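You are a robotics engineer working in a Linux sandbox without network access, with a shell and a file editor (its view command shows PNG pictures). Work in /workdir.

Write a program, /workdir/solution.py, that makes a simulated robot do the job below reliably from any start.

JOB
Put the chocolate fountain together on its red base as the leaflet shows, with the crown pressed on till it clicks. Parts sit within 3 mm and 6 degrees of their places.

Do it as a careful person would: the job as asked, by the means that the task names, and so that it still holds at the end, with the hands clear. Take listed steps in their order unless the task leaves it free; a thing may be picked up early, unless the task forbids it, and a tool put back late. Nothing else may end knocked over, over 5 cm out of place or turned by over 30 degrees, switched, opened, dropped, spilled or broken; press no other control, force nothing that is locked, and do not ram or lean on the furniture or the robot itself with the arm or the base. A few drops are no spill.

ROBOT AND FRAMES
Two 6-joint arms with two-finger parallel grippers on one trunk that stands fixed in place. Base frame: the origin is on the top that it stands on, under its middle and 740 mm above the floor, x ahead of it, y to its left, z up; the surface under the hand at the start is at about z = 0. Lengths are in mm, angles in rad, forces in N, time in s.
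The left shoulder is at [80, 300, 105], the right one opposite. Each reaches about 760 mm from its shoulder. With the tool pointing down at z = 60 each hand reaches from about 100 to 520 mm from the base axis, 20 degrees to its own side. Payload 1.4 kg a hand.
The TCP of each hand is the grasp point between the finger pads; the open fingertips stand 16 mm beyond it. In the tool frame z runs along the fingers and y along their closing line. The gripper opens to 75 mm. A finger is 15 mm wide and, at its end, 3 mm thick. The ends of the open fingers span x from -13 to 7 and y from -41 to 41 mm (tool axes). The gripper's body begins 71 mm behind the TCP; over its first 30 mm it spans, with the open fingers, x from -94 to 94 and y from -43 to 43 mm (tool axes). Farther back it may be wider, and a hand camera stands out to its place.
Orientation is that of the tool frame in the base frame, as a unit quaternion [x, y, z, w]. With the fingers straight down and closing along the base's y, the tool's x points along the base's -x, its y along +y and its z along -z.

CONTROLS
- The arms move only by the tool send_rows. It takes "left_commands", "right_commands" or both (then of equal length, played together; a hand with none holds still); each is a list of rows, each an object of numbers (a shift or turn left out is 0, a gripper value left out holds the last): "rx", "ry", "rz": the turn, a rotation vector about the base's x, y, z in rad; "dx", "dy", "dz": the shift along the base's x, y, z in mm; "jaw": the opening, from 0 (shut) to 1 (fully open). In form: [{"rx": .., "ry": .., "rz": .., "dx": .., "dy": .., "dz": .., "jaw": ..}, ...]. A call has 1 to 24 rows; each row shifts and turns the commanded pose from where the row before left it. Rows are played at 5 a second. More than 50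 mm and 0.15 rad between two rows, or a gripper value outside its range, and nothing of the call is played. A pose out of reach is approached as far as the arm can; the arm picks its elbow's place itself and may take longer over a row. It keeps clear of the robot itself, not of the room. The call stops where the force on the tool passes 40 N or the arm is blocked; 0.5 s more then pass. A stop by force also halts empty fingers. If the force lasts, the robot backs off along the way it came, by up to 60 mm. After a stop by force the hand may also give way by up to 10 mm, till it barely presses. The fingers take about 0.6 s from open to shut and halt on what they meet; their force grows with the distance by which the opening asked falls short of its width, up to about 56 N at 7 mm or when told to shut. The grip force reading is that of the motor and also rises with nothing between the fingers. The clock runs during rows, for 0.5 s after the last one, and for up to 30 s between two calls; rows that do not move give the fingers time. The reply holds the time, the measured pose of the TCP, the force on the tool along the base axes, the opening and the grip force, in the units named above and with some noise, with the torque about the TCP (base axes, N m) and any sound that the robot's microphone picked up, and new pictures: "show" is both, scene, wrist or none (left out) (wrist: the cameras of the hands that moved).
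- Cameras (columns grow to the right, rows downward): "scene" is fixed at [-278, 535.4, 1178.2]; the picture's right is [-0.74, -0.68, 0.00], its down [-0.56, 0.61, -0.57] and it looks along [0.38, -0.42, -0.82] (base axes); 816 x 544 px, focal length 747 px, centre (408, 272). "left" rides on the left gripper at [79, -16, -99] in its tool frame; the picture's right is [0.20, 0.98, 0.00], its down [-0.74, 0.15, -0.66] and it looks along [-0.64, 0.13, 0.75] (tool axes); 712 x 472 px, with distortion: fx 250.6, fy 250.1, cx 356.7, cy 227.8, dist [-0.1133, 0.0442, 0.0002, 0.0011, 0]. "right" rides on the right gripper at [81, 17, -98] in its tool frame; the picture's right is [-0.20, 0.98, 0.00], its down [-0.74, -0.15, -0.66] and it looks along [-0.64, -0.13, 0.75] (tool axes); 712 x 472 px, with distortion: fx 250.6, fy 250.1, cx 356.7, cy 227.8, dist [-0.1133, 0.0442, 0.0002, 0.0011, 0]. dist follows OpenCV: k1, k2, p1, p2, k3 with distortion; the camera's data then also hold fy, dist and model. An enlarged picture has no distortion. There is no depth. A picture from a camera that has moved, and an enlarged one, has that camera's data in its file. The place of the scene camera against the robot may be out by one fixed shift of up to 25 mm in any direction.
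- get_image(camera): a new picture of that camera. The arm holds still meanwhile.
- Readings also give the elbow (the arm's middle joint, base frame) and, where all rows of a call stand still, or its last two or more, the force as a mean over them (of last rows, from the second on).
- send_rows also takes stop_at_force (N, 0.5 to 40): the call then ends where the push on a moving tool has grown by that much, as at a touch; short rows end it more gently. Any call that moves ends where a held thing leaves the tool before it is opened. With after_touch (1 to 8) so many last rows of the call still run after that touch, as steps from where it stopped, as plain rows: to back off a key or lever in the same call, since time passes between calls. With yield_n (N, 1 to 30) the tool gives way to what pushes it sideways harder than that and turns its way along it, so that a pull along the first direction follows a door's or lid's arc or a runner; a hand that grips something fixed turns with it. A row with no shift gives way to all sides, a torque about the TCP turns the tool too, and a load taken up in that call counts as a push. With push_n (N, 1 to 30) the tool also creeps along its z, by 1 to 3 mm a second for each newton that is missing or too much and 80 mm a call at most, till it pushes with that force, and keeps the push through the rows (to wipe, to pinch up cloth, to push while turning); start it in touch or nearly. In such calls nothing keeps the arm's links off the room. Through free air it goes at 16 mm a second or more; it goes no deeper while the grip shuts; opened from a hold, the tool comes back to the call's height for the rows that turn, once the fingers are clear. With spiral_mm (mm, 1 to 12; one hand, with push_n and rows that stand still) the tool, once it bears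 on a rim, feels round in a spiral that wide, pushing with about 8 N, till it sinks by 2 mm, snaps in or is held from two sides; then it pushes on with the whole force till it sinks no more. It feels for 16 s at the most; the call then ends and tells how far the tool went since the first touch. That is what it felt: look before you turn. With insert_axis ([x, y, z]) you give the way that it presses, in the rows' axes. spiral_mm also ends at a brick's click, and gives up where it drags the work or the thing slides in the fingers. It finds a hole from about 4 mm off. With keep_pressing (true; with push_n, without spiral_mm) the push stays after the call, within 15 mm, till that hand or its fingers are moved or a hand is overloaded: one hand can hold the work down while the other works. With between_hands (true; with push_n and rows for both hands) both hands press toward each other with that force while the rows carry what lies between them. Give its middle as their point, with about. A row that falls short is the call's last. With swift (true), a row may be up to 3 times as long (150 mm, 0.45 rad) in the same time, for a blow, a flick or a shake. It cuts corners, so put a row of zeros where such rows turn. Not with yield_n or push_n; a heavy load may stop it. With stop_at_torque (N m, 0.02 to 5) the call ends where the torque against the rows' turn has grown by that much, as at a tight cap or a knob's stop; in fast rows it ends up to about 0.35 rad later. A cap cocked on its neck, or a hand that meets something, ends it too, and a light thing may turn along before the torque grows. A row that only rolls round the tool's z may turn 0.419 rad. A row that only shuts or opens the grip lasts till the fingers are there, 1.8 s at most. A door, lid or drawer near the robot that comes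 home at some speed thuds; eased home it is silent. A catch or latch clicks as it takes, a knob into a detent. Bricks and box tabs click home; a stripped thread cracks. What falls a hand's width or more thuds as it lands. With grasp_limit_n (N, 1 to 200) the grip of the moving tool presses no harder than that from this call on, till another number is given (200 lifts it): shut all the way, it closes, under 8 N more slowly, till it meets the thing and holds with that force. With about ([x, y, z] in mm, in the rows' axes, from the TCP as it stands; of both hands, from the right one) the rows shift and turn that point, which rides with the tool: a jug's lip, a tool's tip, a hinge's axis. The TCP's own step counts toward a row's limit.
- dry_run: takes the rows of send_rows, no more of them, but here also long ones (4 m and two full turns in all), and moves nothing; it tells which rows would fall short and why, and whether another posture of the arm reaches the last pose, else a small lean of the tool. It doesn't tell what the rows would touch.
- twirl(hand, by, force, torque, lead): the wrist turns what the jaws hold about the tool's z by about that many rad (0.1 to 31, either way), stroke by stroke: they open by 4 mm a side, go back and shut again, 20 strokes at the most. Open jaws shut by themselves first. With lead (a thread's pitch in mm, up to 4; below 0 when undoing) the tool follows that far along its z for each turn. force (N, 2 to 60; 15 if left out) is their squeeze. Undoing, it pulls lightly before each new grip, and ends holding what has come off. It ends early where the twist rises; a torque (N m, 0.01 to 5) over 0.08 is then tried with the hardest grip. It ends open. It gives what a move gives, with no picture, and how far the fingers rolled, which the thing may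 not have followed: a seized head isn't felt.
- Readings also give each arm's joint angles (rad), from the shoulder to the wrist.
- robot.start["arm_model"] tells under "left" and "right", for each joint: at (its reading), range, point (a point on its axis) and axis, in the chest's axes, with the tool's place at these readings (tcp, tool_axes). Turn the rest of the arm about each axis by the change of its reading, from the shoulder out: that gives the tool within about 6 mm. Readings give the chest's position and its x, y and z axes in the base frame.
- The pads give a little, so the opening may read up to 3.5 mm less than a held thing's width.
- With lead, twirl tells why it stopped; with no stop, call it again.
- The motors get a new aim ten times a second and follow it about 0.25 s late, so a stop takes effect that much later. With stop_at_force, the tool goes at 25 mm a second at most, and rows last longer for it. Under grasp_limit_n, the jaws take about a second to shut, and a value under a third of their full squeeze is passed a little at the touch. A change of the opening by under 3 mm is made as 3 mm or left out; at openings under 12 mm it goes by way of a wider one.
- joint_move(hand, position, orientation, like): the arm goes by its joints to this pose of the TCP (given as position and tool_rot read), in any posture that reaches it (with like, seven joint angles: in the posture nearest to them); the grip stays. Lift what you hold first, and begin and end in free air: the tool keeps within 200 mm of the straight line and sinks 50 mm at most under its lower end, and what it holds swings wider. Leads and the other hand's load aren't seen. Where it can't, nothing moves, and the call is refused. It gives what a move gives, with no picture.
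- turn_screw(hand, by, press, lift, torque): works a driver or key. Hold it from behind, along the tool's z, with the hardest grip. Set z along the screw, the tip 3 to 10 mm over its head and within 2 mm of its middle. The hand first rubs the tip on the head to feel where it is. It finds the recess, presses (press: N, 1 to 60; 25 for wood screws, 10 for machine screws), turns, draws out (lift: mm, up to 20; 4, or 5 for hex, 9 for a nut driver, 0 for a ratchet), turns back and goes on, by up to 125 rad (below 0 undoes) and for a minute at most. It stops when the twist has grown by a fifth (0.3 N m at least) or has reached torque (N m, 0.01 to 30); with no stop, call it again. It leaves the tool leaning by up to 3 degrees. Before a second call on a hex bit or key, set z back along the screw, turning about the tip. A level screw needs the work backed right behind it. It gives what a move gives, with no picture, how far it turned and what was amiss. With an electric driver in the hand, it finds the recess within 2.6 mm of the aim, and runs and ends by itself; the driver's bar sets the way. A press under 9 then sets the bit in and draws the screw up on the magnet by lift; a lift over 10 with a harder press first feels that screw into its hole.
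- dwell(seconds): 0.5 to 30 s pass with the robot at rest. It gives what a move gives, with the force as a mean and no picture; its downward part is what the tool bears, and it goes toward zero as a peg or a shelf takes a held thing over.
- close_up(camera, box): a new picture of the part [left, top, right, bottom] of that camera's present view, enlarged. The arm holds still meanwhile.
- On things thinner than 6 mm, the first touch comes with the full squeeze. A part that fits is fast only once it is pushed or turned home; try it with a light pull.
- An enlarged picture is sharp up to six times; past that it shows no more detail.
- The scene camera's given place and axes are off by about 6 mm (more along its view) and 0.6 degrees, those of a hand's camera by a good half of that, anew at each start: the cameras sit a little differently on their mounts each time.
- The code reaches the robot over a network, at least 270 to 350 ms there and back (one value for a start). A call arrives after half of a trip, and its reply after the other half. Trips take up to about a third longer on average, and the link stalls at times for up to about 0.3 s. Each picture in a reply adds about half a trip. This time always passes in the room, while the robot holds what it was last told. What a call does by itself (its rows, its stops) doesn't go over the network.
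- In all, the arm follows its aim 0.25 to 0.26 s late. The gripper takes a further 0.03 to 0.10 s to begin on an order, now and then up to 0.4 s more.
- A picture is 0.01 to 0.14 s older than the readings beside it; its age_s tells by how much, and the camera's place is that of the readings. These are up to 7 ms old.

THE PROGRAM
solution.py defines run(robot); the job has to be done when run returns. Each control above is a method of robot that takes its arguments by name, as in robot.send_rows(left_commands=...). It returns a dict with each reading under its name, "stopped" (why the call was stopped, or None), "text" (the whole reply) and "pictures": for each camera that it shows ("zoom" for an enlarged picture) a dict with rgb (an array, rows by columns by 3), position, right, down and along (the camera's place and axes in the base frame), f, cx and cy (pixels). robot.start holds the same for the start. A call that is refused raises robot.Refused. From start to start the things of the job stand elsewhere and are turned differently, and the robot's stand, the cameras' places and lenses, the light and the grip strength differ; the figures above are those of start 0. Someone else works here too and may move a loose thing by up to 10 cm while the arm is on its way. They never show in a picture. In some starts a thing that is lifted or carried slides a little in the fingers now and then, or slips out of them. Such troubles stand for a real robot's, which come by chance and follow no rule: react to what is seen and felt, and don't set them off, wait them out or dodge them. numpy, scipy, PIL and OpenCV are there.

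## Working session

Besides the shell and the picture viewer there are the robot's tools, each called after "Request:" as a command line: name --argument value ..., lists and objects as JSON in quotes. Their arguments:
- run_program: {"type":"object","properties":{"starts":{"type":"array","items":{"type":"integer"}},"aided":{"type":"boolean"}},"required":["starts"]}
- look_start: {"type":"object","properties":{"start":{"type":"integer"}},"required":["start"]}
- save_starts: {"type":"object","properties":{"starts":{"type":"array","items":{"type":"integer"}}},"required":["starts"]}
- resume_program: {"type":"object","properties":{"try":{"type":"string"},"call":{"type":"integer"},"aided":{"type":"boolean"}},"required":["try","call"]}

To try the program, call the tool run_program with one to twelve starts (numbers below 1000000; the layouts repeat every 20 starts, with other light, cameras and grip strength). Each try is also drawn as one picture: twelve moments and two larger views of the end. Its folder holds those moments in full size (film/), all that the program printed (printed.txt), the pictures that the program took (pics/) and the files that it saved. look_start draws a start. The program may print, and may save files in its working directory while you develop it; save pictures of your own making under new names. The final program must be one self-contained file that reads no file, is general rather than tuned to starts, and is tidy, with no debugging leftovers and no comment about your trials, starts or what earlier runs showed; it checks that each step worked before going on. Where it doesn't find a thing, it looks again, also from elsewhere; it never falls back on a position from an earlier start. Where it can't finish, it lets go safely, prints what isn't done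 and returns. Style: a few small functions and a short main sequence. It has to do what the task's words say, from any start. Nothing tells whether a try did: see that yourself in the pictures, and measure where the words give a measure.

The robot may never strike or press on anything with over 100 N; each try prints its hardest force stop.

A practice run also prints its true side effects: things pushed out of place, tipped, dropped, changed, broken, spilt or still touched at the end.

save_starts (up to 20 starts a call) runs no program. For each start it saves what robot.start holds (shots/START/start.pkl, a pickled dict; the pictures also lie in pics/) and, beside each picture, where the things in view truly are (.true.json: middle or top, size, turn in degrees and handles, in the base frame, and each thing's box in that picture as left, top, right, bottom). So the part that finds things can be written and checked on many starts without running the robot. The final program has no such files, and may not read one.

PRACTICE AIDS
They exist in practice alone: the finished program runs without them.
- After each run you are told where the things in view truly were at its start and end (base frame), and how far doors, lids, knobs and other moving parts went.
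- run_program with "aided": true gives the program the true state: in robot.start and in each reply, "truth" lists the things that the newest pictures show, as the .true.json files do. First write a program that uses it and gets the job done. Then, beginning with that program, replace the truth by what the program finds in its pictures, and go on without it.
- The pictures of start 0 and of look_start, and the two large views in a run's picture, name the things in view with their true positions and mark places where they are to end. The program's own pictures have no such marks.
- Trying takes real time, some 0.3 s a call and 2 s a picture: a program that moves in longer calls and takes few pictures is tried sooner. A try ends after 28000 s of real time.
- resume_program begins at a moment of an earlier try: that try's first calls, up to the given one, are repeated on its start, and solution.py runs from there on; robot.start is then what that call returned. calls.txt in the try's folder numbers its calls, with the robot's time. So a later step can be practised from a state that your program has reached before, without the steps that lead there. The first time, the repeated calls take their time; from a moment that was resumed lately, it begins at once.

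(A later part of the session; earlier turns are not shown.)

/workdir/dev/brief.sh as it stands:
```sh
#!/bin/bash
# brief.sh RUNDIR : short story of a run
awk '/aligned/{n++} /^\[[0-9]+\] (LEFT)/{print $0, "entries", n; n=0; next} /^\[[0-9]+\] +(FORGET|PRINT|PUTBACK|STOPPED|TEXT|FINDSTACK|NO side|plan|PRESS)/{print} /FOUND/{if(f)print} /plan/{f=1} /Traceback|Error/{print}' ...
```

```bash
cd /workdir/dev; grep -H "SLID" ../runs/039_*/log.txt | cut -c1-120; echo ---; ./brief.sh ../runs/039_start1013 | head -12; awk '/TAKE basin/{f=1} /not seen in/{f=0;exit} f' ../runs/039_start1013/log.txt | grep -v "step \|sleeve\|tier\|crown\|tower\|auger" | cut -c1-175 | tail -42
```

```text
---
[36] plan basin left [ 42.   29.1 -54.3] [330.5 450.5   5. ]
[68] FINDSTACK False [281.3 199.6   0. ]
[88] PUTBACK
[105] PRINT the basin is not seen in the fingers
[105] plan basin left [42.  49.8  5.6] [337.8 458.8   4.8]
[172] LEFT basin True rel [-0.5 -0.1 69.7] tilt [ 0.  -0.1] world [285.2 204.   69.8] [0.2 0.1] entries 1
[172] plan auger right [36.  30.3 66. ] [372.5 -34.8   5. ]
[244] LEFT auger True rel [-0.2 -0.4 90.5] tilt [ 0.2 -0. ] world [286.2 205.   90.7] [ 0. -0.] entries 1
[244] plan tower left [ 29.   -9.4 -52.9] [371.9  43.3   4.9]
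[361] LEFT tower True rel [-0.3  0.1 74.3] tilt [0.2 0. ] world [284.3 206.8  74.7] [-0.1  0.1] entries 2
[361] plan large tier left [ 33.  -46.  -52.6] [ 259.1 -148.4    5.2]
[454] LEFT large tier True rel [ 0.1 -0.4 47. ] tilt [ 0.1 -0.1] world [285.  206.6 121.4] [0.1 0.1] entries 1
[71]     fit p24 r basin* q0.08 n34 t0.38 s8 sh0.80 BAD d [-1.5  1.9  3.6  0.1 -0.2 -0.1] sd [2.8 1.4 1.4] at [279.9 200.4 148. ]
[71]     fit p24 r basin* q0.28 n85 t0.41 s4 sh0.57 BAD d [ 7.9  5.9 12.9  0.9 -0.7 -0.1] sd [7.3 6.9 9.1] at [283.8 209.8 157.3]
[71]   look h 144.7 off [-0.2  1. ] tilt [ 0.1 -0.3] -> h 144.4 off [0.3 1. ] tilt [ 0.  -0.3]  
[72]     fit p25 r base q0.04 n16 t0.48 s1 sh0.92 BAD d [-1.9 -0.  -0.7 -0.   0.1  0.3] sd [2.8 1.4 2. ] at [279.9 198.3  -0.6]
[72]     fit p25 r basin* q0.06 n4 t0.45 s9 sh0.14 BAD d [-2.2  2.5  3.7  0.2 -0.   0.1] sd [2.8 1.4 1.5] at [278.9 200.4 148.2]
[72]     fit p25 r basin* q0.16 n16 t0.22 s8 sh0.20 BAD d [-4.   3.1 -6.9 -2.1 -1.   0.4] sd [3.  1.8 6.2] at [277.2 199.5 137.6]
[73]     fit p26 l base q0.68 n217 t0.00 s2 sh0.67 ok d [-0.5  0.4  1.  -0.   0.   0. ] sd [1.1 0.3 1.4] at [281.2 200.3   1. ]
[73]     fit p26 l basin* q0.69 n83 t0.28 s0 sh0.53 ok d [ 0.4  0.  -0.1  0.   0.   0. ] sd [1.2 0.2 0.3] at [282.5 199.6 144. ]
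[73]     fit p26 l basin* q0.70 n84 t0.27 s0 sh0.53 ok d [ 0.4  0.1 -0.1  0.   0.1  0. ] sd [1.5 1.  5.4] at [282.5 199.6 144. ]
[77]   lowered (97, 12, 0.3, 9) True h 97.6 off [-0.2 -0.5] tilt [0.4 0.2] lag [-4.3 -1.  -2.2] F [ 0.5 -0.1  0.5]
[81]     fit p27 l base q0.73 n163 t0.14 s5 sh0.49 ok d [-0.5  1.3  0.9  0.1 -0.   0.1] sd [1.3 0.8 1.3] at [281.9 200.9   1. ]
[81]     fit p27 l basin* q0.79 n177 t0.09 s0 sh1.00 ok d [ 0.3  0.  -0.  -0.  -0.  -0. ] sd [1.2 0.5 1. ] at [281.3 199.7  95.8]
[81]     fit p27 l basin* q0.79 n177 t0.09 s0 sh1.00 ok d [ 0.3  0.  -0.  -0.  -0.   0. ] sd [1.6 1.1 5.5] at [281.3 199.7  95.8]
[82]     fit p28 r basin* q0.03 n15 t0.34 s0 sh0.69 BAD d [-0.  -0.2  0.   0.   0.  -0. ] sd [2.8 1.5 1.6] at [281.2 199.6  95.8]
[82]     fit p28 r basin* q0.14 n54 t0.63 s11 sh0.64 BAD d [ 2.  -2.6 14.4  2.5 -0.4 -0.3] sd [3.  1.8 6.3] at [284.3 199.3 110.2]
[82]     fit p28 r base q0.08 n17 t0.68 s2 sh0.45 BAD d [ 2.8  0.9 -1.4 -0.  -0.  -0.1] sd [2.8 1.4 2. ] at [282.8 202.2  -1.3]
[82]     fit p28 r basin* q0.03 n15 t0.34 s0 sh0.69 BAD d [-0.  -0.2  0.   0.   0.  -0. ] sd [2.8 1.5 1.6] at [281.2 199.6  95.8]
[82]     fit p28 r basin* q0.48 n168 t0.62 s8 sh0.61 ok d [  7.3 -15.5  12.7  -0.   -0.5  -0.2] sd [7.3 6.9 9.1] at [297.1 193.7 108.5]
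[82]   look h 96.1 off [-0.5  0.8] tilt [ 0.3 -0. ] -> h 108.4 off [13.5  8.2] tilt [ 0.4 -0.3]  
[85]     fit p29 l base q0.49 n139 t0.42 s2 sh0.64 ok d [ 1.6  0.6  2.1 -0.1  0.1  0. ] sd [2.9 2.8 3.7] at [283.  198.9   2.2]
[85]     fit p29 l basin* q0.08 n20 t0.53 s3 sh1.00 BAD d [-0.7 -0.3 -2.4 -0.8 -0.4 -0. ] sd [2.  2.6 2. ] at [287.5 197.8 100.5]
[85]     fit p29 l basin* q0.21 n50 t0.10 s7 sh1.00 BAD d [ -2.7   1.9 -11.1  -1.1  -0.4  -0. ] sd [2.2 2.8 5.8] at [287.8 200.8  91.7]
[85]     fit p29 l basin* q0.08 n19 t0.51 s2 sh1.00 BAD d [ 0.5  1.5 -2.6 -0.4  0.1 -0. ] sd [1.8 2.6 1.9] at [289.6 198.1 100.3]
[85]     fit p29 l basin* q0.12 n28 t0.48 s6 sh1.00 BAD d [ 5.5 -6.   5.8 -3.3 -9.1 -0.3] sd [6.3 6.5 8.2] at [287.4 189.3 108.7]
[86]     fit p30 r basin* q0.41 n182 t0.63 s2 sh0.71 ok d [ 1.8 -0.9 -0.4 -0.2  0.2 -0. ] sd [3.  0.9 1.6] at [290.  198.  102.5]
[86]     fit p30 r basin* q0.44 n196 t0.64 s1 sh0.71 ok d [ 1.  -1.   0.2 -0.2 -0.1 -0. ] sd [3.2 1.4 6.3] at [289.5 197.3 103.2]
[86]     fit p30 r base q0.08 n21 t0.55 s3 sh0.53 BAD d [ 1.6  1.5 -2.1 -0.1  0.   0.2] sd [2.7 1.4 2. ] at [281.5 201.8  -2. ]
[87]     fit p31 l base q0.46 n147 t0.48 s1 sh0.68 ok d [-0.4 -0.1  0.3 -0.1  0.1  0. ] sd [1.2 0.3 1. ] at [281.1 199.9   0.4]
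[87]     fit p31 l basin* q0.08 n19 t0.49 s3 sh0.94 BAD d [ 1.7  0.4  0.5  1.4 -1.2  0. ] sd [1.8 2.3 2.5] at [290.7 196.6 103.2]
[87]     fit p31 l basin* q0.23 n55 t0.11 s5 sh1.00 BAD d [  1.3   3.3 -11.8  -0.6  -0.7  -0. ] sd [2.1 2.5 6. ] at [292.5 198.9  90.9]
[87]     fit p31 l basin* q0.08 n21 t0.50 s1 sh0.98 BAD d [ 0.6  1.3 -2.3 -0.4  0.7 -0. ] sd [1.8 2.3 2.5] at [290.6 198.  100.3]
[87]     fit p31 l basin* q0.08 n33 t0.27 s18 sh0.92 BAD d [ -6.1   2.  -34.    2.2   1.5   0.1] sd [6.3 6.4 8.4] at [286.6 203.5  68.6]
[88]     fit p32 l base q0.43 n115 t0.48 s1 sh0.78 ok d [-0.1 -0.2 -0.  -0.   0.  -0. ] sd [1.1 0.2 0.9] at [281.2 199.6   0.1]
[88]     fit p32 l basin* q0.25 n49 t0.13 s14 sh1.00 BAD d [-1.3 -1.3 -7.3 -0.8 -2.7 -0.1] sd [1.8 2.3 2.5] at [287.4 197.8  95.4]
[88]     fit p32 l basin* q0.25 n48 t0.13 s3 sh1.00 BAD d [ 1.3  0.7 -8.2 -0.4 -1.9 -0.1] sd [2.1 2.5 6. ] at [290.6 197.1  94.5]
[88]     fit p32 l basin* q0.26 n50 t0.13 s14 sh1.00 BAD d [-1.4 -1.3 -7.3 -0.8 -2.7 -0.1] sd [1.8 2.3 2.5] at [287.3 197.8  95.4]
[88]     fit p32 l basin* q0.22 n41 t0.29 s5 sh1.00 BAD d [-7.9  8.8 -6.4 -0.7 -3.8 -0.1] sd [6.3 6.4 8.4] at [290.5 209.4  96.3]
[88] PUTBACK
[95]   travelled right [ 240.1 -426.2  290. ] miss [-0.1 -1.9 -0.2]
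[99]   travelled left [316.7 434.4  54.4] miss [-4.2 -4.1 -1.5]
[103]   lowered (8, 10, 0.6) False h 18.7 off [11.6  2.6] tilt [-2.7 -0.6] lag [5.5 2.  6.3] F [-3.   0.2  8.4]
[104]   jaws left (62,) -> 62.1 0.1
```

```bash
cd /workdir/dev; ls; wc -l p*.py sol.py; cat build.sh; ls ../runs | tail -20
```

```text
__pycache__
ba.py
brief.sh
build.sh
cam0.py
cams.pkl
cast.npy
cast.pkl
ed.py
fing.py
harness.py
joff.py
keep
kin.py
lib0.py
log.txt
old
p1_geom.py
p2_view.py
p3_arm.py
p4_world.py
p5_plan.py
p6_job.py
prof.pkl
refit.py
rf.py
scene8.npy
shapes0.py
shots.pkl
show.py
sol.py
t_1007.py
t_705.py
t_705b.py
t_aug.py
t_aug2.py
t_base.py
t_blk.py
t_cast.py
t_cast2.py
t_creep.py
t_dbg.py
t_disc.py
t_false.py
t_keep.py
t_lag.py
t_lean.py
t_mark.py
t_mount.py
t_own.py
t_plan.py
t_press.py
t_probe.py
t_q.py
t_reach.py
t_route.py
t_side.py
t_sim.py
t_sl.py
t_sl2.py
t_slide.py
t_steps.py
t_survey.py
t_way.py
t_wide.py
tools.py
util.py
vis.py
w_811.py
w_drop.py
w_far.py
w_slide.py
wrapper.py
   267 p1_geom.py
   222 p2_view.py
   186 p3_arm.py
   271 p4_world.py
   203 p5_plan.py
   444 p6_job.py
  1593 sol.py
  3186 total
#!/bin/bash
cd /workdir/dev; cat p1_geom.py p2_view.py p3_arm.py p4_world.py $(ls p5_*.py p6_*.py 2>/dev/null) > sol.py
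032_start1010
032_start1011
033_start1007
034_start1007
035_start1007
036_start1007
037_start1007
038_start1007
039_start1012
039_start1013
039_start1014
039_start1015
039_start1016
039_start1017
039_start1018
039_start1019
039_start1022
039_start1025
039_start1027
039_start1028
```

```bash
cd /workdir/dev; cat p4_world.py
```

```text
# ---------------------------------------------------------------- what is where

Offer = namedtuple("Offer", "score part pose")


class Part:
    """A part's shape and its pose: in the base frame, or in the tool frame of the arm that holds it.

    A search expects it at the height floor, give or take floor_doubt, and upright within lean degrees.
    leniency is by how much a match may fall short in a search; it grows when the part is sought in vain."""

    def __init__(self, name, shape, floor=TRAY_FLOOR, pose=None):
        self.name, self.shape, self.floor, self.pose = name, shape, floor, pose
        self.holder = self.index = self.carrier = self.origin = None
        self.floor_doubt, self.lean, self.leniency = 0.3, 0.1, 0.0
        self.covered = self.clicked = self.in_place = False

    @property
    def place(self):
        return self.holder.hand @ self.pose if self.holder else self.pose

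    @property
    def slide(self):
        """About how far it may slide in the fingers and still be held; None if it isn't held."""
        return self.holder and spread(1, min(15, self.shape.height / 7), 1.5, self.shape.loose_yaw)

    def rides_on(self, other):
        return self is other or self.carrier is not None and self.carrier.rides_on(other)


class World:
    """The filter. For each arm it holds joint offsets, a shift and the camera's mount; for each part a pose."""
    ARM_DOUBT = np.r_[0.7 * DEG, [1.3 * DEG] * 2, [2.5 * DEG] * 3, [5.0] * 3, [4.0] * 3, [0.3 * DEG] * 3]

    def __init__(self, robot, parts):
        self.robot, self.parts, self.base = robot, parts, parts[0]
        self.arms = [Arm(robot, side, np.arange(15) + 15 * k) for k, side in enumerate(("left", "right"))]
        self.arms[0].other, self.arms[1].other = self.arms[::-1]
        for k, part in enumerate(parts):
            part.index = np.arange(6) + 30 + 6 * k
        self.cov = np.diag(np.r_[self.ARM_DOUBT, self.ARM_DOUBT, np.ones(6 * len(parts))] ** 2)

    def known(self):
        return [part for part in self.parts if part.pose is not None]

    def missing(self):
        return [part for part in self.parts if part.pose is None]

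    def stack(self):
        return [part for part in self.known() if part.rides_on(self.base)]

    def forget(self, part):
        """A part has gone from where it was. It may be on a tray or the table; a flat one may lean on something."""
        part.pose = part.holder = part.carrier = None
        flat = part.shape.radius > part.shape.height
        part.floor, part.floor_doubt, part.lean = (TRAY_FLOOR, 5.0, 6.0) if flat else (2.5, 2.5, 0.1)

    def shake(self, part, sigma):
        """Allow for a part having moved by about sigma in its own axes, together with all that it carries."""
        root = np.zeros((len(self.cov), 6))
        for rider in self.known():
            if rider.rides_on(part):
                root[rider.index] = lever((rider.pose - part.pose)[:3, 3], part.pose[:3, :3]) * sigma
        self.cov = self.cov + root @ root.T

    def put(self, part, pose, sigma, holder=None, carrier=None):
        """Set a part's pose anew; it shares the error of its carrier."""
        part.pose, part.holder, part.carrier = pose, holder, carrier
        change = np.eye(len(self.cov))
        change[part.index] = 0
        if carrier:
            change[np.ix_(part.index, carrier.index)] = lever((pose - carrier.pose)[:3, 3])
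        self.cov = change @ self.cov @ change.T
        self.shake(part, sigma)

    def influence(self, arm, part, T):
        """How each state moves a pose T that the arm's camera sees: of a part, or of the hand's own fingers."""
        S, seen = np.zeros((6, len(self.cov))), arm.mount[:3, :3].T
        S[:, arm.index[9:]] = -lever(T[:3, 3], seen)
        if part is None:
            return S
        to_camera = lever(np.zeros(3), arm.camera[:3, :3].T)
        S[:, part.index] = to_camera @ lever(np.zeros(3), part.holder.hand[:3, :3]) if part.holder else to_camera
        for mover, sign in ((arm, -1), (part.holder, 1)):
            if mover:
                J = mover.chain.jacobian(mover.q + mover.offsets, part.place[:3, 3] - mover.shift)[1]
                S[:, mover.index[:9]] += sign * to_camera @ np.hstack([J, np.eye(6, 3)])
        return S

    def correct(self, change):
        for arm in self.arms:
            d = change[arm.index]
            arm.offsets, arm.shift, arm.mount = arm.offsets + d[:6], arm.shift + d[6:9], nudged(arm.mount, d[9:])
        for part in self.known():
            part.pose = nudged(part.pose, change[part.index])

    def seen_pose(self, arm, part):
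        return inv(arm.mount) if part is None else inv(arm.camera) @ part.place

    def blockers(self, arm, part):
        """Everything else that may hide a part, or the fingers, with its pose in the camera's frame."""
        solids = [(other.shape, self.seen_pose(arm, other)) for other in self.known() if other is not part]
        for owner in self.arms if part else []:
            margin = 6 if owner is not arm else 0.7 if part is arm.load else 2
            solids += [(hull, inv(arm.camera) @ owner.hand) for hull in Fingers(owner.opening).solids(margin)]
        return solids

    def expect(self, arm, part):
        """A part's pose as the camera should see it, how the states move it, and its covariance."""
        T = self.seen_pose(arm, part)
        S = self.influence(arm, part, T)
        blur, depth = 0.05 + np.linalg.norm(T[:3, 3]) ** 2 / 3e5, np.r_[0.007 * T[:3, 3], 0, 0, 0]
        noise = np.diag([blur] * 3 + [0.1 * DEG] * 3) ** 2 + np.outer(depth, depth) * (part is not None)
        return T, S, S @ self.cov @ S.T + noise

    def fit(self, arm, view, part):
        T, _, cov = self.expect(arm, part)
        shape = Fingers(arm.opening) if part is None else part.shape
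        return best_fit(view, shape, T, cov, self.blockers(arm, part))

    def accept(self, arm, part, fit):
        T, S, cov = self.expect(arm, part)
        gain = self.cov @ S.T
        self.correct(gain @ np.linalg.solve(cov, twist_between(T, fit.pose)))
        self.cov = self.cov - gain @ np.linalg.solve(np.eye(6) + fit.information @ cov, fit.information) @ gain.T
        self.cov = (self.cov + self.cov.T) / 2

    def picture(self, arm, points=None):
        """A new picture from an arm's camera, with the arms at rest; given points, it is enlarged to hold those."""
        if any(each.travelled.any() for each in self.arms):
            arm.read_both(self.robot.dwell(seconds=0.5))
        if points is None:
            picture = self.robot.get_image(camera=arm.side)["pictures"][arm.side]
        else:
            box = arm.lens.box(moved(inv(arm.camera), points))
            picture = self.robot.close_up(camera=arm.side, box=box)["pictures"]["zoom"]
        for each in self.arms:
            way, index = np.minimum(each.travelled, 1.0) ** 0.7, each.index[:9]
            drift = np.r_[(0.01 + 0.1 * way.max() + 0.25 * way) * DEG, [0.03 + 0.8 * way.max()] * 3]
            self.cov[index, index] += drift ** 2
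            each.travelled = np.zeros(6)
        return View(picture, arm.cast)

    def loose_fit(self, arm, view, part, sigma):
        """The fit of a part that may have moved by about sigma, and the covariance that goes with that.

        Seen in the other hand, it may as well be that hand's place which is wrong."""
        cov = self.cov
        self.shake(part, sigma)
        if part.holder is arm.other:
            self.cov[(part.holder.index[6:9],) * 2] += (sigma[:3] / 2) ** 2
        fit, loose, self.cov = self.fit(arm, view, part), self.cov, cov
        return fit, loose

    def measure(self, arm, view, part, sigma=None):
        """Fit one part, or the fingers, and take the fit in if it is good.

        A part that may have moved by about sigma counts as moved only if it fits clearly better so."""
        fit = self.fit(arm, view, part)
        fit = fit if fit and (fit.good(part.shape.faint) if part else fit.good()) else None
        if sigma is not None:
            wide, cov = self.loose_fit(arm, view, part, sigma)
            if wide and wide.good() and (fit is None or wide.quality > fit.quality + 0.07):
                fit, self.cov = wide, cov
        if fit:
            self.accept(arm, part, fit)
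        return fit

    def follow_slide(self, arm, view, part):
        """Seek a long part lower down in the fingers, if it is in view but fits poorly where it was held."""
        held, fits = part.pose, []
        for drop in np.arange(0, part.shape.height - 70, 22):
            part.pose = raised(held, -drop)
            fits.append(self.loose_fit(arm, view, part, part.slide)[0])
            if not (fits[0] and fits[0].share > 0.3 and fits[0].quality < 0.48):
                break
        part.pose = held
        best = max(filter(None, fits), key=lambda fit: fit.quality, default=None)
        if best and fits[0] and best.good(max(fits[0].quality + 0.12, 0.42)) and best.support > 30:
            self.put(part, arm.mount @ best.pose, part.slide, holder=arm)

    def observe(self, arm, view):
        """Measure the parts that are near, the largest in the picture first. Returns the good fits."""
        def extent(part):
            T = self.seen_pose(arm, part)
            return visible_outline(view, part.shape, T, [], 12)[0][2].sum() * (np.linalg.norm(T[:3, 3]) < 520)
        if arm.load:
            self.follow_slide(arm, view, arm.load)
        sizes = {part: extent(part) for part in self.known() if not part.covered}
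        order = sorted((part for part in sizes if sizes[part] > 4), key=sizes.get, reverse=True)
        fits = {part: self.measure(arm, view, part, part.slide) for part in order}
        return {part: fit for part, fit in fits.items() if fit}

    def share_in_view(self, arm, part):
        return visible_outline(arm.lens, part.shape, self.seen_pose(arm, part), self.blockers(arm, part))[1]

    def forget_absent(self, arm, view, seen):
        """Forget the loose parts that should be in plain view, but aren't among those seen nor close by."""
        for part in self.known():
            loose = not (part in seen or part.holder or part.rides_on(self.base))
            if loose and np.linalg.norm(self.seen_pose(arm, part)[:3, 3]) < 330 and self.share_in_view(arm, part) > 0.8:
                if not self.measure(arm, view, part, spread(8, 1, 0.5, part.shape.loose_yaw)):
                    self.forget(part)

    def find_stack(self, arm, view):
        """Search a picture for a fountain that has been moved, by its basin or else its bare base."""
        stack = self.stack()
        probe, poses, cov = stack[:2][-1], [part.pose for part in stack], self.cov
        for pose in likely_places(view, arm.camera, probe.shape, probe.pose[2, 3]):
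            shift = frame(p=(pose - probe.pose)[:3, 3])
            for part in stack:
                part.pose = shift @ part.pose
            self.shake(self.base, spread(10, 0.3, 0.1))
            fit = self.fit(arm, view, probe)
            if fit and fit.good() and fit.likeness > probe.shape.sure + 0.04:
                self.accept(arm, probe, fit)
                return True
            self.cov = cov
            for part, old in zip(stack, poses):
                part.pose = old
        return False

    def vacant(self, part, pose):
        return all(np.linalg.norm((other.pose - pose)[:2, 3]) > 0.7 * (other.shape.radius + part.shape.radius)
                   for other in self.known() if other is not part and not other.holder)

    def stand(self, arm, part, pose):
        """Put a part where a search with this arm's camera found it."""
        slack = 6 + 500 * np.sqrt(np.diag(self.cov)[arm.index[3]])
        self.put(part, pose, spread(slack, part.floor_doubt, part.lean, part.shape.loose_yaw))

    def try_place(self, arm, view, part, pose):
        """The fit of an unplaced part, were it standing about there, and the pose that this would give it."""
        cov = self.cov
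        self.stand(arm, part, pose)
        fit = self.fit(arm, view, part)
        part.pose, self.cov = None, cov
        if fit and fit.quality > 0.2 and fit.share > 0.55 and fit.surprise < 40:
            found = arm.camera @ fit.pose
            return Offer(fit.likeness, part, found if part.lean > 1 else upright(found, part.floor))

    def discover(self, arm, view):
        """Search a picture for the parts whose place is unknown, and confirm each match in an enlarged one."""
        def wanted():
            return {part.shape: part for part in self.missing()[::-1]}
        offers = [self.try_place(arm, view, part, pose) for part in wanted().values()
                  for pose in likely_places(view, arm.camera, part.shape, part.floor) if self.vacant(part, pose)]
        offers = [offer for offer in offers if offer and offer.score + offer.part.leniency > 0.3]
        offers.sort(key=lambda offer: -offer.score)
        while offers:
            spot = offers[0].pose
            rivals = [offer for offer in offers if np.linalg.norm((offer.pose - spot)[:3, 3]) < 25]
            offers = [offer for offer in offers if np.linalg.norm((offer.pose - spot)[:3, 3]) >= 25]
            rivals = {offer.part.shape: offer.pose for offer in rivals[::-1]}
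            if any(shape in TIERS for shape in rivals):
                rivals = {shape: spot for shape in TIERS} | rivals
            rivals = {wanted()[shape]: pose for shape, pose in rivals.items() if shape in wanted()}
            if any(self.vacant(part, pose) for part, pose in rivals.items()):
                self.confirm(arm, rivals)

    def confirm(self, arm, rivals):
        """Decide in an enlarged picture which of these parts, if any, stands at its supposed pose."""
        view = self.picture(arm, np.vstack([moved(pose, part.shape.skin()) for part, pose in rivals.items()]))
        offers = [self.try_place(arm, view, part, pose) for part, pose in rivals.items()]
        best = max(filter(None, offers), key=lambda offer: offer.score, default=None)
        if best and best.score + best.part.leniency > best.part.shape.sure and self.vacant(best.part, best.pose):
            self.stand(arm, best.part, best.pose)
            if not self.measure(arm, view, best.part):
                best.part.pose = None
```

```bash
cd /workdir/dev; cat p6_job.py
```

```text
# ---------------------------------------------------------------- the job

# grip: height of the fingertips above the part's foot. standoff: (back, up) from where the hand comes in.
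# hover, seat: heights of the foot on the carrier before lowering and at home.
# gates: where each narrow fit begins, as the foot's height on the carrier and the entering edge's on the part.
Job = namedtuple("Job", "part carrier grip width opening dips standoff hover gates seat")
FROM_ABOVE, FROM_BEHIND = (20, 75), (75, 10)
# Offsets (forward, aside) from the axis at which an entry is tried in turn.
ENTRIES = [(-0.4, 0), (-0.4, 0), (-1.2, 0), (0.5, 0), (-0.4, 0.8), (-0.4, -0.8), (-1.9, 0), (0, 0),
           (-1.2, 1.1), (-1.2, -1.1), (1.1, 0), (0.4, 1.1), (0.4, -1.1), (-0.6, 0)]
# Bearing, reach, height and dip from which a hand looks over the table.
OUTLOOKS = [(0, 185, 220, 69), (45, 185, 220, 69), (45, 220, 265, 56), (0, 220, 265, 56), (-35, 185, 220, 69),
            (-35, 220, 265, 56), (22, 250, 245, 66), (70, 200, 245, 62), (-60, 200, 245, 62), (20, 300, 280, 56)]


def leaflet():
    """The base, and the steps of the leaflet in their order."""
    base, tower = Part("base", BASE, floor=0.0), Part("tower", TOWER)
    return base, [
        Job(Part("basin", BASIN), base, 6, 33.4, 62, (42, 39), FROM_ABOVE, 142, [(90, 0)], 70),
        Job(Part("auger", AUGER), base, 78, 23, 52, (36, 31), FROM_BEHIND, 155, [(108, 0)], 90),
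        Job(tower, base, 80, 32, 62, (29, 25, 20), FROM_BEHIND, 280, [(179, 65), (89.5, 0)], 74),
        Job(Part("large tier", LARGE), tower, 27, 41, 70, (33,), FROM_ABOVE, 218, [(172, 18)], 47),
        Job(Part("first sleeve", SLEEVE), tower, 19, 41, 66, (37,), FROM_ABOVE, 218, [(190, 0)], 81),
        Job(Part("middle tier", MIDDLE), tower, 26, 41, 70, (37, 34), FROM_ABOVE, 218, [(172, 18)], 93),
        Job(Part("second sleeve", SLEEVE), tower, 16, 41, 66, (41, 38), FROM_ABOVE, 218, [(190, 0)], 127),
        Job(Part("small tier", SMALL), tower, 26, 41, 70, (37, 34), FROM_ABOVE, 218, [(172, 18)], 139),
        Job(Part("crown", CROWN), tower, 21, 54, 75, (52, 47, 42, 37), FROM_ABOVE, 218, [(190, 0)], 175)]


def wake(world):
    """Lift both hands above the parts, and find from its own fingers where each camera sits."""
    for arm in world.arms:
        arm.follow(line(arm.hand, frame(hold(0.0, 45 * DEG), arm.hand[:3, 3] + [10, 0, 170])))
    for arm in world.arms:
        for bearing in (0, -20, 20, -40):
            travel(world, arm, outlook(arm, bearing, 220, 265, 56))
            fingers = Fingers(arm.opening).outline(None, 10)[0]
            if world.measure(arm, world.picture(arm, moved(arm.hand, fingers)), None):
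                break


def outlooks(world):
    """Take the free hands from one outlook to the next, and give the picture from each."""
    for some, arm in product((OUTLOOKS[:2], OUTLOOKS[2:5], OUTLOOKS[5:]), world.arms):
        for where in some if not arm.load else []:
            with suppress(Trouble):
                park(world, arm.other)
                travel(world, arm, outlook(arm, *where))
            yield arm, world.picture(arm)


def survey(world):
    """Look round until every part's place is known, or no outlook is left."""
    for arm, view in outlooks(world) if world.missing() else []:
        world.forget_absent(arm, view, world.observe(arm, view))
        world.discover(arm, view)
        if not world.missing():
            return


def span(part, low, high, radius=None):
    """Points round a stretch of a part's axis, in the base frame."""
    radius = radius or part.shape.radius
    return moved(part.place, np.array([[radius * np.cos(a), radius * np.sin(a), z]
                                       for z in (low, high) for a in np.arange(8) * np.pi / 4]))


def sight(world, arm, part, points=None):
    """Measure in a new picture; the part is sought a little wider if it isn't where expected. True if it is seen."""
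    view = world.picture(arm, points)
    seen = world.observe(arm, view)
    if points is None:
        world.forget_absent(arm, view, [part, *seen])
    sigma = spread(6, 8, 5, part.shape.loose_yaw) if part.holder or part.carrier else spread(10, 1, 0.5)
    return part in seen or bool(world.measure(arm, view, part, sigma))


def sees_stack(world, arm, view):
    fits = world.observe(arm, view)
    return sum(fits[part].support for part in world.stack() if part in fits) > 30 or world.find_stack(arm, view)


def take(world, job, grasp):
    """Close in on a part, looking at each stage, and grip it."""
    part, arm = job.part, grasp.arm

    def stage(share):
        return backed(gripping(job, part.pose, grasp.take_yaw, grasp.dip), *(share * np.array(job.standoff)))

    def give_up(why):
        arm.jaws(job.opening)
        arm.follow(line(arm.hand, retreat))
        raise Trouble(why)

    park(world, arm.other)
    arm.jaws(job.opening)
    travel(world, arm, stage(1))
    for share in (1, 0.4, 0):
        arm.settle(stage(share), FINGERTIP, 4 if share else 1.5, tries=3)
        world.shake(part, spread(1.5, 0.1, 0.1, 0.1))
        retreat = stage(1)
        if not sight(world, arm, part, None if share == 1 else span(part, 0, job.grip + 30)):
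            world.forget(part)
            give_up(f"the {part.name} is not where it was")
    arm.settle(stage(0), FINGERTIP, 0.8)
    if np.linalg.norm(arm.miss(stage(0), FINGERTIP)[:3]) > 5:
        give_up(f"the hand does not get to the {part.name}")
    arm.jaws(0)
    if abs(arm.opening - job.width) > 7:
        if part.carrier is None:
            world.forget(part)
        give_up(f"the fingers missed the {part.name}")
    part.origin = part.origin if part.carrier else part.pose
    world.put(part, inv(arm.hand) @ part.pose, spread(1.5, 1, 1.5, part.shape.loose_yaw / 3), holder=arm)
    arm.load, arm.least_opening = part, arm.opening - 6


def check_hold(world, job):
    """See how the part sits in the fingers."""
    part = job.part
    world.shake(part, spread(0.7, 2, 1.5, part.shape.loose_yaw / 10))
    if not any(sight(world, part.holder, part, points) for points in (span(part, -20, job.grip + 25), None)):
        raise Trouble(f"the {part.name} is not seen in the fingers")
    if moved(inv(part.pose), FINGERTIP[None])[0, 2] > job.grip + 30:
        raise Trouble(f"the {part.name} has slid too far in the fingers")


class Fitting:
    """Brings a held part down its carrier's axis, while the other hand's camera watches from the side."""

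    def __init__(self, world, job, arm, dip, yaw):
        self.world, self.job, self.arm, self.yaw, self.axes = world, job, arm, yaw, hold(yaw, dip)
        self.ahead = np.cross(self.axes[:, 1], UP)
        self.eyes, self.free, self.bias, self.lead = [arm], [self.push], np.zeros(3), 0.0

    def pose(self, height):
        """The tool pose that has the part's foot at that height on the axis."""
        held, carrier = self.job.part.pose, self.job.carrier.pose
        R = turn(np.cross(self.axes @ held[:3, 2], carrier[:3, 2])) @ self.axes
        return frame(R, raised(carrier, height)[:3, 3] + self.bias - R @ held[:3, 3])

    @property
    def point(self):
        """The middle of the edge that enters next, in the tool frame."""
        return raised(self.job.part.pose, self.lead)[:3, 3]

    @property
    def height(self):
        return (inv(self.job.carrier.pose) @ self.job.part.place)[2, 3]

    @property
    def near_axis(self):
        return np.linalg.norm((inv(self.job.carrier.pose) @ self.job.part.place)[:2, 3]) < 15

    @property
    def miss(self):
        return self.arm.miss(self.pose(self.height), self.point)

    @property
    def push(self):
        """The force read in the direction in which a blocked part pushes the hand: up, and back along the fingers."""
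        return self.arm.force @ unit(UP - 0.5 * self.ahead)

    def approach(self):
        """Lift the part and carry it over its carrier, anew if the fountain turns out to have been moved."""
        world, job, arm = self.world, self.job, self.arm
        arm.shove(np.r_[40 * UP, 0, 0, 0], pace=4)
        check_hold(world, job)
        for _ in range(3):
            expected = world.base.pose
            park(world, arm.other)
            travel(world, arm, self.pose(job.hover), short=job.standoff[0])
            world.shake(world.base, spread(1.5, 0.1, 0.1))
            world.shake(job.carrier, spread(0.1, 0.1, 0.3 * (job.carrier is not world.base)))
            check_hold(world, job)
            self.come_over()
            if not self.watch():
                any(sees_stack(world, *look) for look in outlooks(world))
            elif np.linalg.norm((world.base.pose - expected)[:3, 3]) < 20:
                return
        raise Trouble("the fountain is not to be seen")

    def come_over(self):
        """From just short of the carrier, bring the part to its full height and only then over the axis."""
        arm, over = self.arm, self.pose(self.job.hover)
        for goal in (backed(arm.hand, 0, max((over - arm.hand)[2, 3], 0)), over):
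            if not arm.reaches(line(arm.hand, goal)):
                raise Trouble(f"the {self.job.part.name} can't be lifted over the {self.job.carrier.name}")
            arm.settle(goal, self.point, 3, tries=3)

    def watch(self):
        """Bring the other hand to where its camera sees the joint from the side. Tells whether the fountain is seen."""
        world, watcher = self.world, self.arm.other
        self.eyes = [self.arm]
        watcher.jaws(75)
        for place in side_views(world, watcher, raised(self.job.carrier.pose, self.job.gates[-1][0])[:3, 3], self.yaw):
            with suppress(Trouble):
                travel(world, watcher, place)
                self.eyes.append(watcher)
                break
        return any(sees_stack(world, eye, world.picture(eye)) for eye in self.eyes[::-1])

    def look(self):
        """Measure the part against its carrier. Returns how far that shifted it sideways."""
        world, job, height, before = self.world, self.job, self.height, self.miss
        world.shake(job.part, spread(0.5, 1, 0.8, job.part.shape.loose_yaw / 10))
        points = np.vstack([span(job.part, 0, min(job.part.shape.height, 110)),
                            span(job.carrier, height - 55, height, 25)])
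        seen = {eye: sight(world, eye, job.part, points) for eye in self.eyes}
        if not seen[self.arm]:
            check_hold(world, job)
        return np.linalg.norm((self.miss - before)[:2])

    def align(self, height):
        """Hold the part at a height, and correct by sight till it is on the axis."""
        for _ in range(3):
            self.arm.settle(self.pose(height), self.point, 1.2, tries=3)
            if self.look() < 1.1:
                break
        self.arm.settle(self.pose(height), self.point, 0.6, tries=6)

    def step(self, down, slack):
        """Command a step down the axis, steering out what the hand is off by more than slack."""
        height, miss = self.height, self.miss
        steer = miss * [0.5, 0.5, 0, 0.3, 0.3, 0.3]
        steer[:2] *= max(0, 1 - slack / (np.linalg.norm(miss[:2]) + 1e-6))
        onward = self.arm.miss(self.pose(height - down), self.point) - miss
        return self.arm.shove(onward + steer, self.point, max(abs(down) / 2.5, 1.7))

    def lower(self, end, step, slack, limit=9):
        """Go down step by step to a height (True), or till the part lags behind or pushes back (False)."""
        owed = 0.0
        for _ in range(60):
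            height = self.height
            if height < end + 0.8:
                return True
            down = np.clip(height - end, 1.6, step)
            if self.step(down, slack):
                break
            gained = height - self.height
            if self.height > self.job.gates[0][0] - 1 or gained > 8:
                self.free.append(self.push)
            owed = 0 if gained > 0.5 * down else owed + down - gained
            if owed > 6 or self.push - np.median(self.free[-5:]) > limit * (1 if gained < 0.7 * down else 1.6):
                break
        return False

    def descend(self, end, step, slack, limit=9):
        """Get down to about a height; where the part binds on the way, ease off, look, and straighten it."""
        for _ in range(4):
            if self.lower(end, step, slack, limit) or self.height < end + 3:
                return True
            self.arm.shove(np.r_[6 * UP, 0, 0, 0])
            self.look()
            self.arm.settle(self.pose(self.height), self.point, 0.8, tries=3)
        return False

    def check_below(self):
        """Make sure that the part put on last is still in its place, if a camera has that place in view."""
        world, below = self.world, self.world.stack()[-1]
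        eyes = [eye for eye in self.eyes[::-1] if world.share_in_view(eye, below) > 0.12]
        views = ((eye, world.picture(eye, span(below, 0, below.shape.height))) for eye in eyes)
        below.in_place = not eyes or any(below in world.observe(*view) for view in views)
        if not below.in_place:
            raise Trouble(f"the {below.name} is no longer seen in its place")

    def thread(self, gate, lead):
        """Get the part's next edge past the start of a narrow fit, trying round about if sight is not enough.

        A blocked wrist gives way forward, so on the base, which stands firm, the tries begin behind the axis."""
        arm, self.lead = self.arm, lead
        if not self.descend(gate + 7, 12, 0.3):
            raise Trouble(f"something is in the way of the {self.job.part.name}")
        for forward, aside in ENTRIES:
            forward -= 0.7 * (self.job.carrier is self.world.base)
            self.bias = forward * self.ahead + aside * np.cross(UP, self.ahead)
            self.align(gate + 5)
            start = arm.aim
            through = self.lower(gate + 0.5, 2.2, 0.2) and self.lower(gate - 4, 1.6, 0.2, 5)
            self.bias = np.zeros(3)
            if through and self.lower(gate - 9, 2.5, 0.3, 7):
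                self.look()
                if self.height < gate - 5 and np.linalg.norm(self.miss[3:]) < 5 * DEG:
                    return
            arm.shove(twist_between(arm.aim, start) + np.r_[6 * UP, 0, 0, 0], pace=3)
        raise Trouble(f"the {self.job.part.name} does not go on")

    def sink(self, end):
        """Lower the threaded part to a height, the last stretch gently."""
        if self.descend(self.job.seat + 8, 10, 0.6):
            self.descend(end, 3, 0.6, 6)

    def centre(self, height):
        """Take the push off the seated part, which has bent the wrist forward, and bring it back onto the axis."""
        self.arm.settle(self.pose(height), self.point, 0.6, tries=4)

    def press(self):
        """Push the part straight down, harder and harder, until it clicks; then ease the push off."""
        arm, start, touch = self.arm, self.arm.aim, self.pose(self.height)
        for force in np.arange(0, 35, 2.5):
            miss = arm.miss(touch, self.point) + arm.giving(-UNSEEN_FLEX * force * UP, self.point)
            twist = arm.giving(-2.5 * UP, self.point) + miss * [0.7, 0.7, 0, 0.5, 0.5, 0.5]
            if arm.shove(twist, self.point, 3):
                return
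            if self.job.part.clicked or np.linalg.norm(arm.force) > 34:
                break
        arm.shove(twist_between(arm.aim, start) - np.r_[4 * UP, 0, 0, 0], pace=3)

    def withdraw(self):
        """Raise the part along the axis till it is free of its carrier."""
        self.bias = np.zeros(3)
        for _ in range(30):
            if not self.near_axis or self.height > self.job.hover - 10 or self.step(-10, 0.6):
                break


def put_on(fitting):
    """Thread the held part on and bring it to its seat."""
    job = fitting.job
    if fitting.near_axis:
        fitting.watch()
    else:
        fitting.approach()
    fitting.look()
    fitting.arm.settle(fitting.pose(fitting.height), fitting.point, 1.5, tries=2)
    for gate, lead in job.gates:
        if fitting.height > gate - 5:
            fitting.check_below()
            fitting.thread(gate, lead)
    if job.part.shape is CROWN:
        fitting.sink(job.seat + 3)
        fitting.press()
        fitting.centre(job.seat)
    else:
        fitting.sink(job.seat)
        fitting.centre(max(fitting.height, job.seat) + 1)


def let_go(job, arm, way):
    """Open the fingers and draw the hand back and up."""
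    arm.load = None
    arm.jaws(job.opening)
    arm.follow(line(arm.hand, backed(arm.hand, *way)), pace=10)


def leave(fitting):
    """Let go, and see where on its carrier the part has come to rest, if it has."""
    world, job, part = fitting.world, fitting.job, fitting.job.part
    heights = [job.seat, fitting.height][:1 + (fitting.height > job.seat + 8)] if fitting.near_axis else []
    axes = upright(part.place, 0)[:3, :3]
    let_go(job, fitting.arm, (50, 14) if heights and part.shape is not BASIN else job.standoff)
    for height in heights:
        seat = frame(axes, raised(job.carrier.pose, height)[:3, 3])
        world.put(part, seat, spread(0.5, 3, 1.2, part.shape.loose_yaw / 2), carrier=job.carrier)
        if any([sight(world, eye, part, span(part, -25, min(part.shape.height, 120))) for eye in fitting.eyes[::-1]]):
            return
    world.forget(part)


def put_back(fitting, grasp):
    """Set the held part down where it was taken from or, with no way there, on whatever is under it."""
    world, job, part, arm = fitting.world, fitting.job, fitting.job.part, fitting.arm
    spot = Part("spot", part.shape, pose=upright(part.origin, part.origin[2, 3]))
    down = Fitting(world, job._replace(carrier=spot, gates=[(8, 0)]), arm, grasp.dip, grasp.take_yaw)
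    try:
        fitting.withdraw()
        park(world, arm.other)
        travel(world, arm, down.pose(40))
        arm.settle(down.pose(30), down.point, 1.5)
    except Trouble:
        spot.pose, down.axes = upright(part.place, part.floor), arm.hand[:3, :3]
    if down.lower(8, 10, 0.6):
        down.lower(0, 2.5, 0.6, 5)
    world.put(part, upright(part.place, spot.pose[2, 3]), spread(3, 1, 0.2, part.shape.loose_yaw))
    let_go(job, arm, job.standoff)


def seated(job):
    part = job.part
    if part.carrier is None:
        return False
    sits = inv(job.carrier.pose) @ part.pose
    snapped = part.clicked or part.shape is not CROWN
    straight = sits[2, 2] > np.cos(5 * DEG)
    return snapped and straight and abs(sits[2, 3] - job.seat) < 2.5 and np.linalg.norm(sits[:2, 3]) < 3


def attempt(world, job, tried):
    """Take a part and put it on. Whatever happens, the hand is empty afterwards."""
    survey(world)
    for part in (world.base, job.part):
        if part.pose is None:
            part.leniency += 0.05
            raise Trouble(f"the {part.name} is not to be found")
    grasp = choose_grasp(world, job, tried)
    tried.append(grasp)
    take(world, job, grasp)
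    fitting = Fitting(world, job, grasp.arm, grasp.dip, grasp.give_yaw)
    try:
        put_on(fitting)
    except Slipped as trouble:
        print(trouble)
    except (Trouble, world.robot.Refused):
        put_back(fitting, grasp)
        raise
    leave(fitting)


def assemble(world, job):
    """Do one step of the leaflet, going on from wherever a mishap leaves the part. Tells whether it is done."""
    tried = []
    for _ in range(6):
        try:
            attempt(world, job, tried)
        except (Trouble, world.robot.Refused) as trouble:
            print(trouble)
            if job.part.holder:
                let_go(job, job.part.holder, job.standoff)
                world.forget(job.part)
        job.part.in_place = seated(job)
        if job.part.in_place:
            for part in world.stack():
                part.covered |= part.shape is AUGER and job.part.shape is TOWER
            return True
    return False


def run(robot):
    base, jobs = leaflet()
    world = World(robot, [base] + [job.part for job in jobs])
    try:
        wake(world)
        for job in jobs:
            if not assemble(world, job):
                break
        for arm in world.arms:
            park(world, arm)
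    except (Trouble, robot.Refused) as trouble:
        print(trouble)
    undone = [job.part.name for job in jobs if not job.part.in_place]
    print("Not in place: " + ", ".join(undone) if undone else "The fountain is put together.")
```

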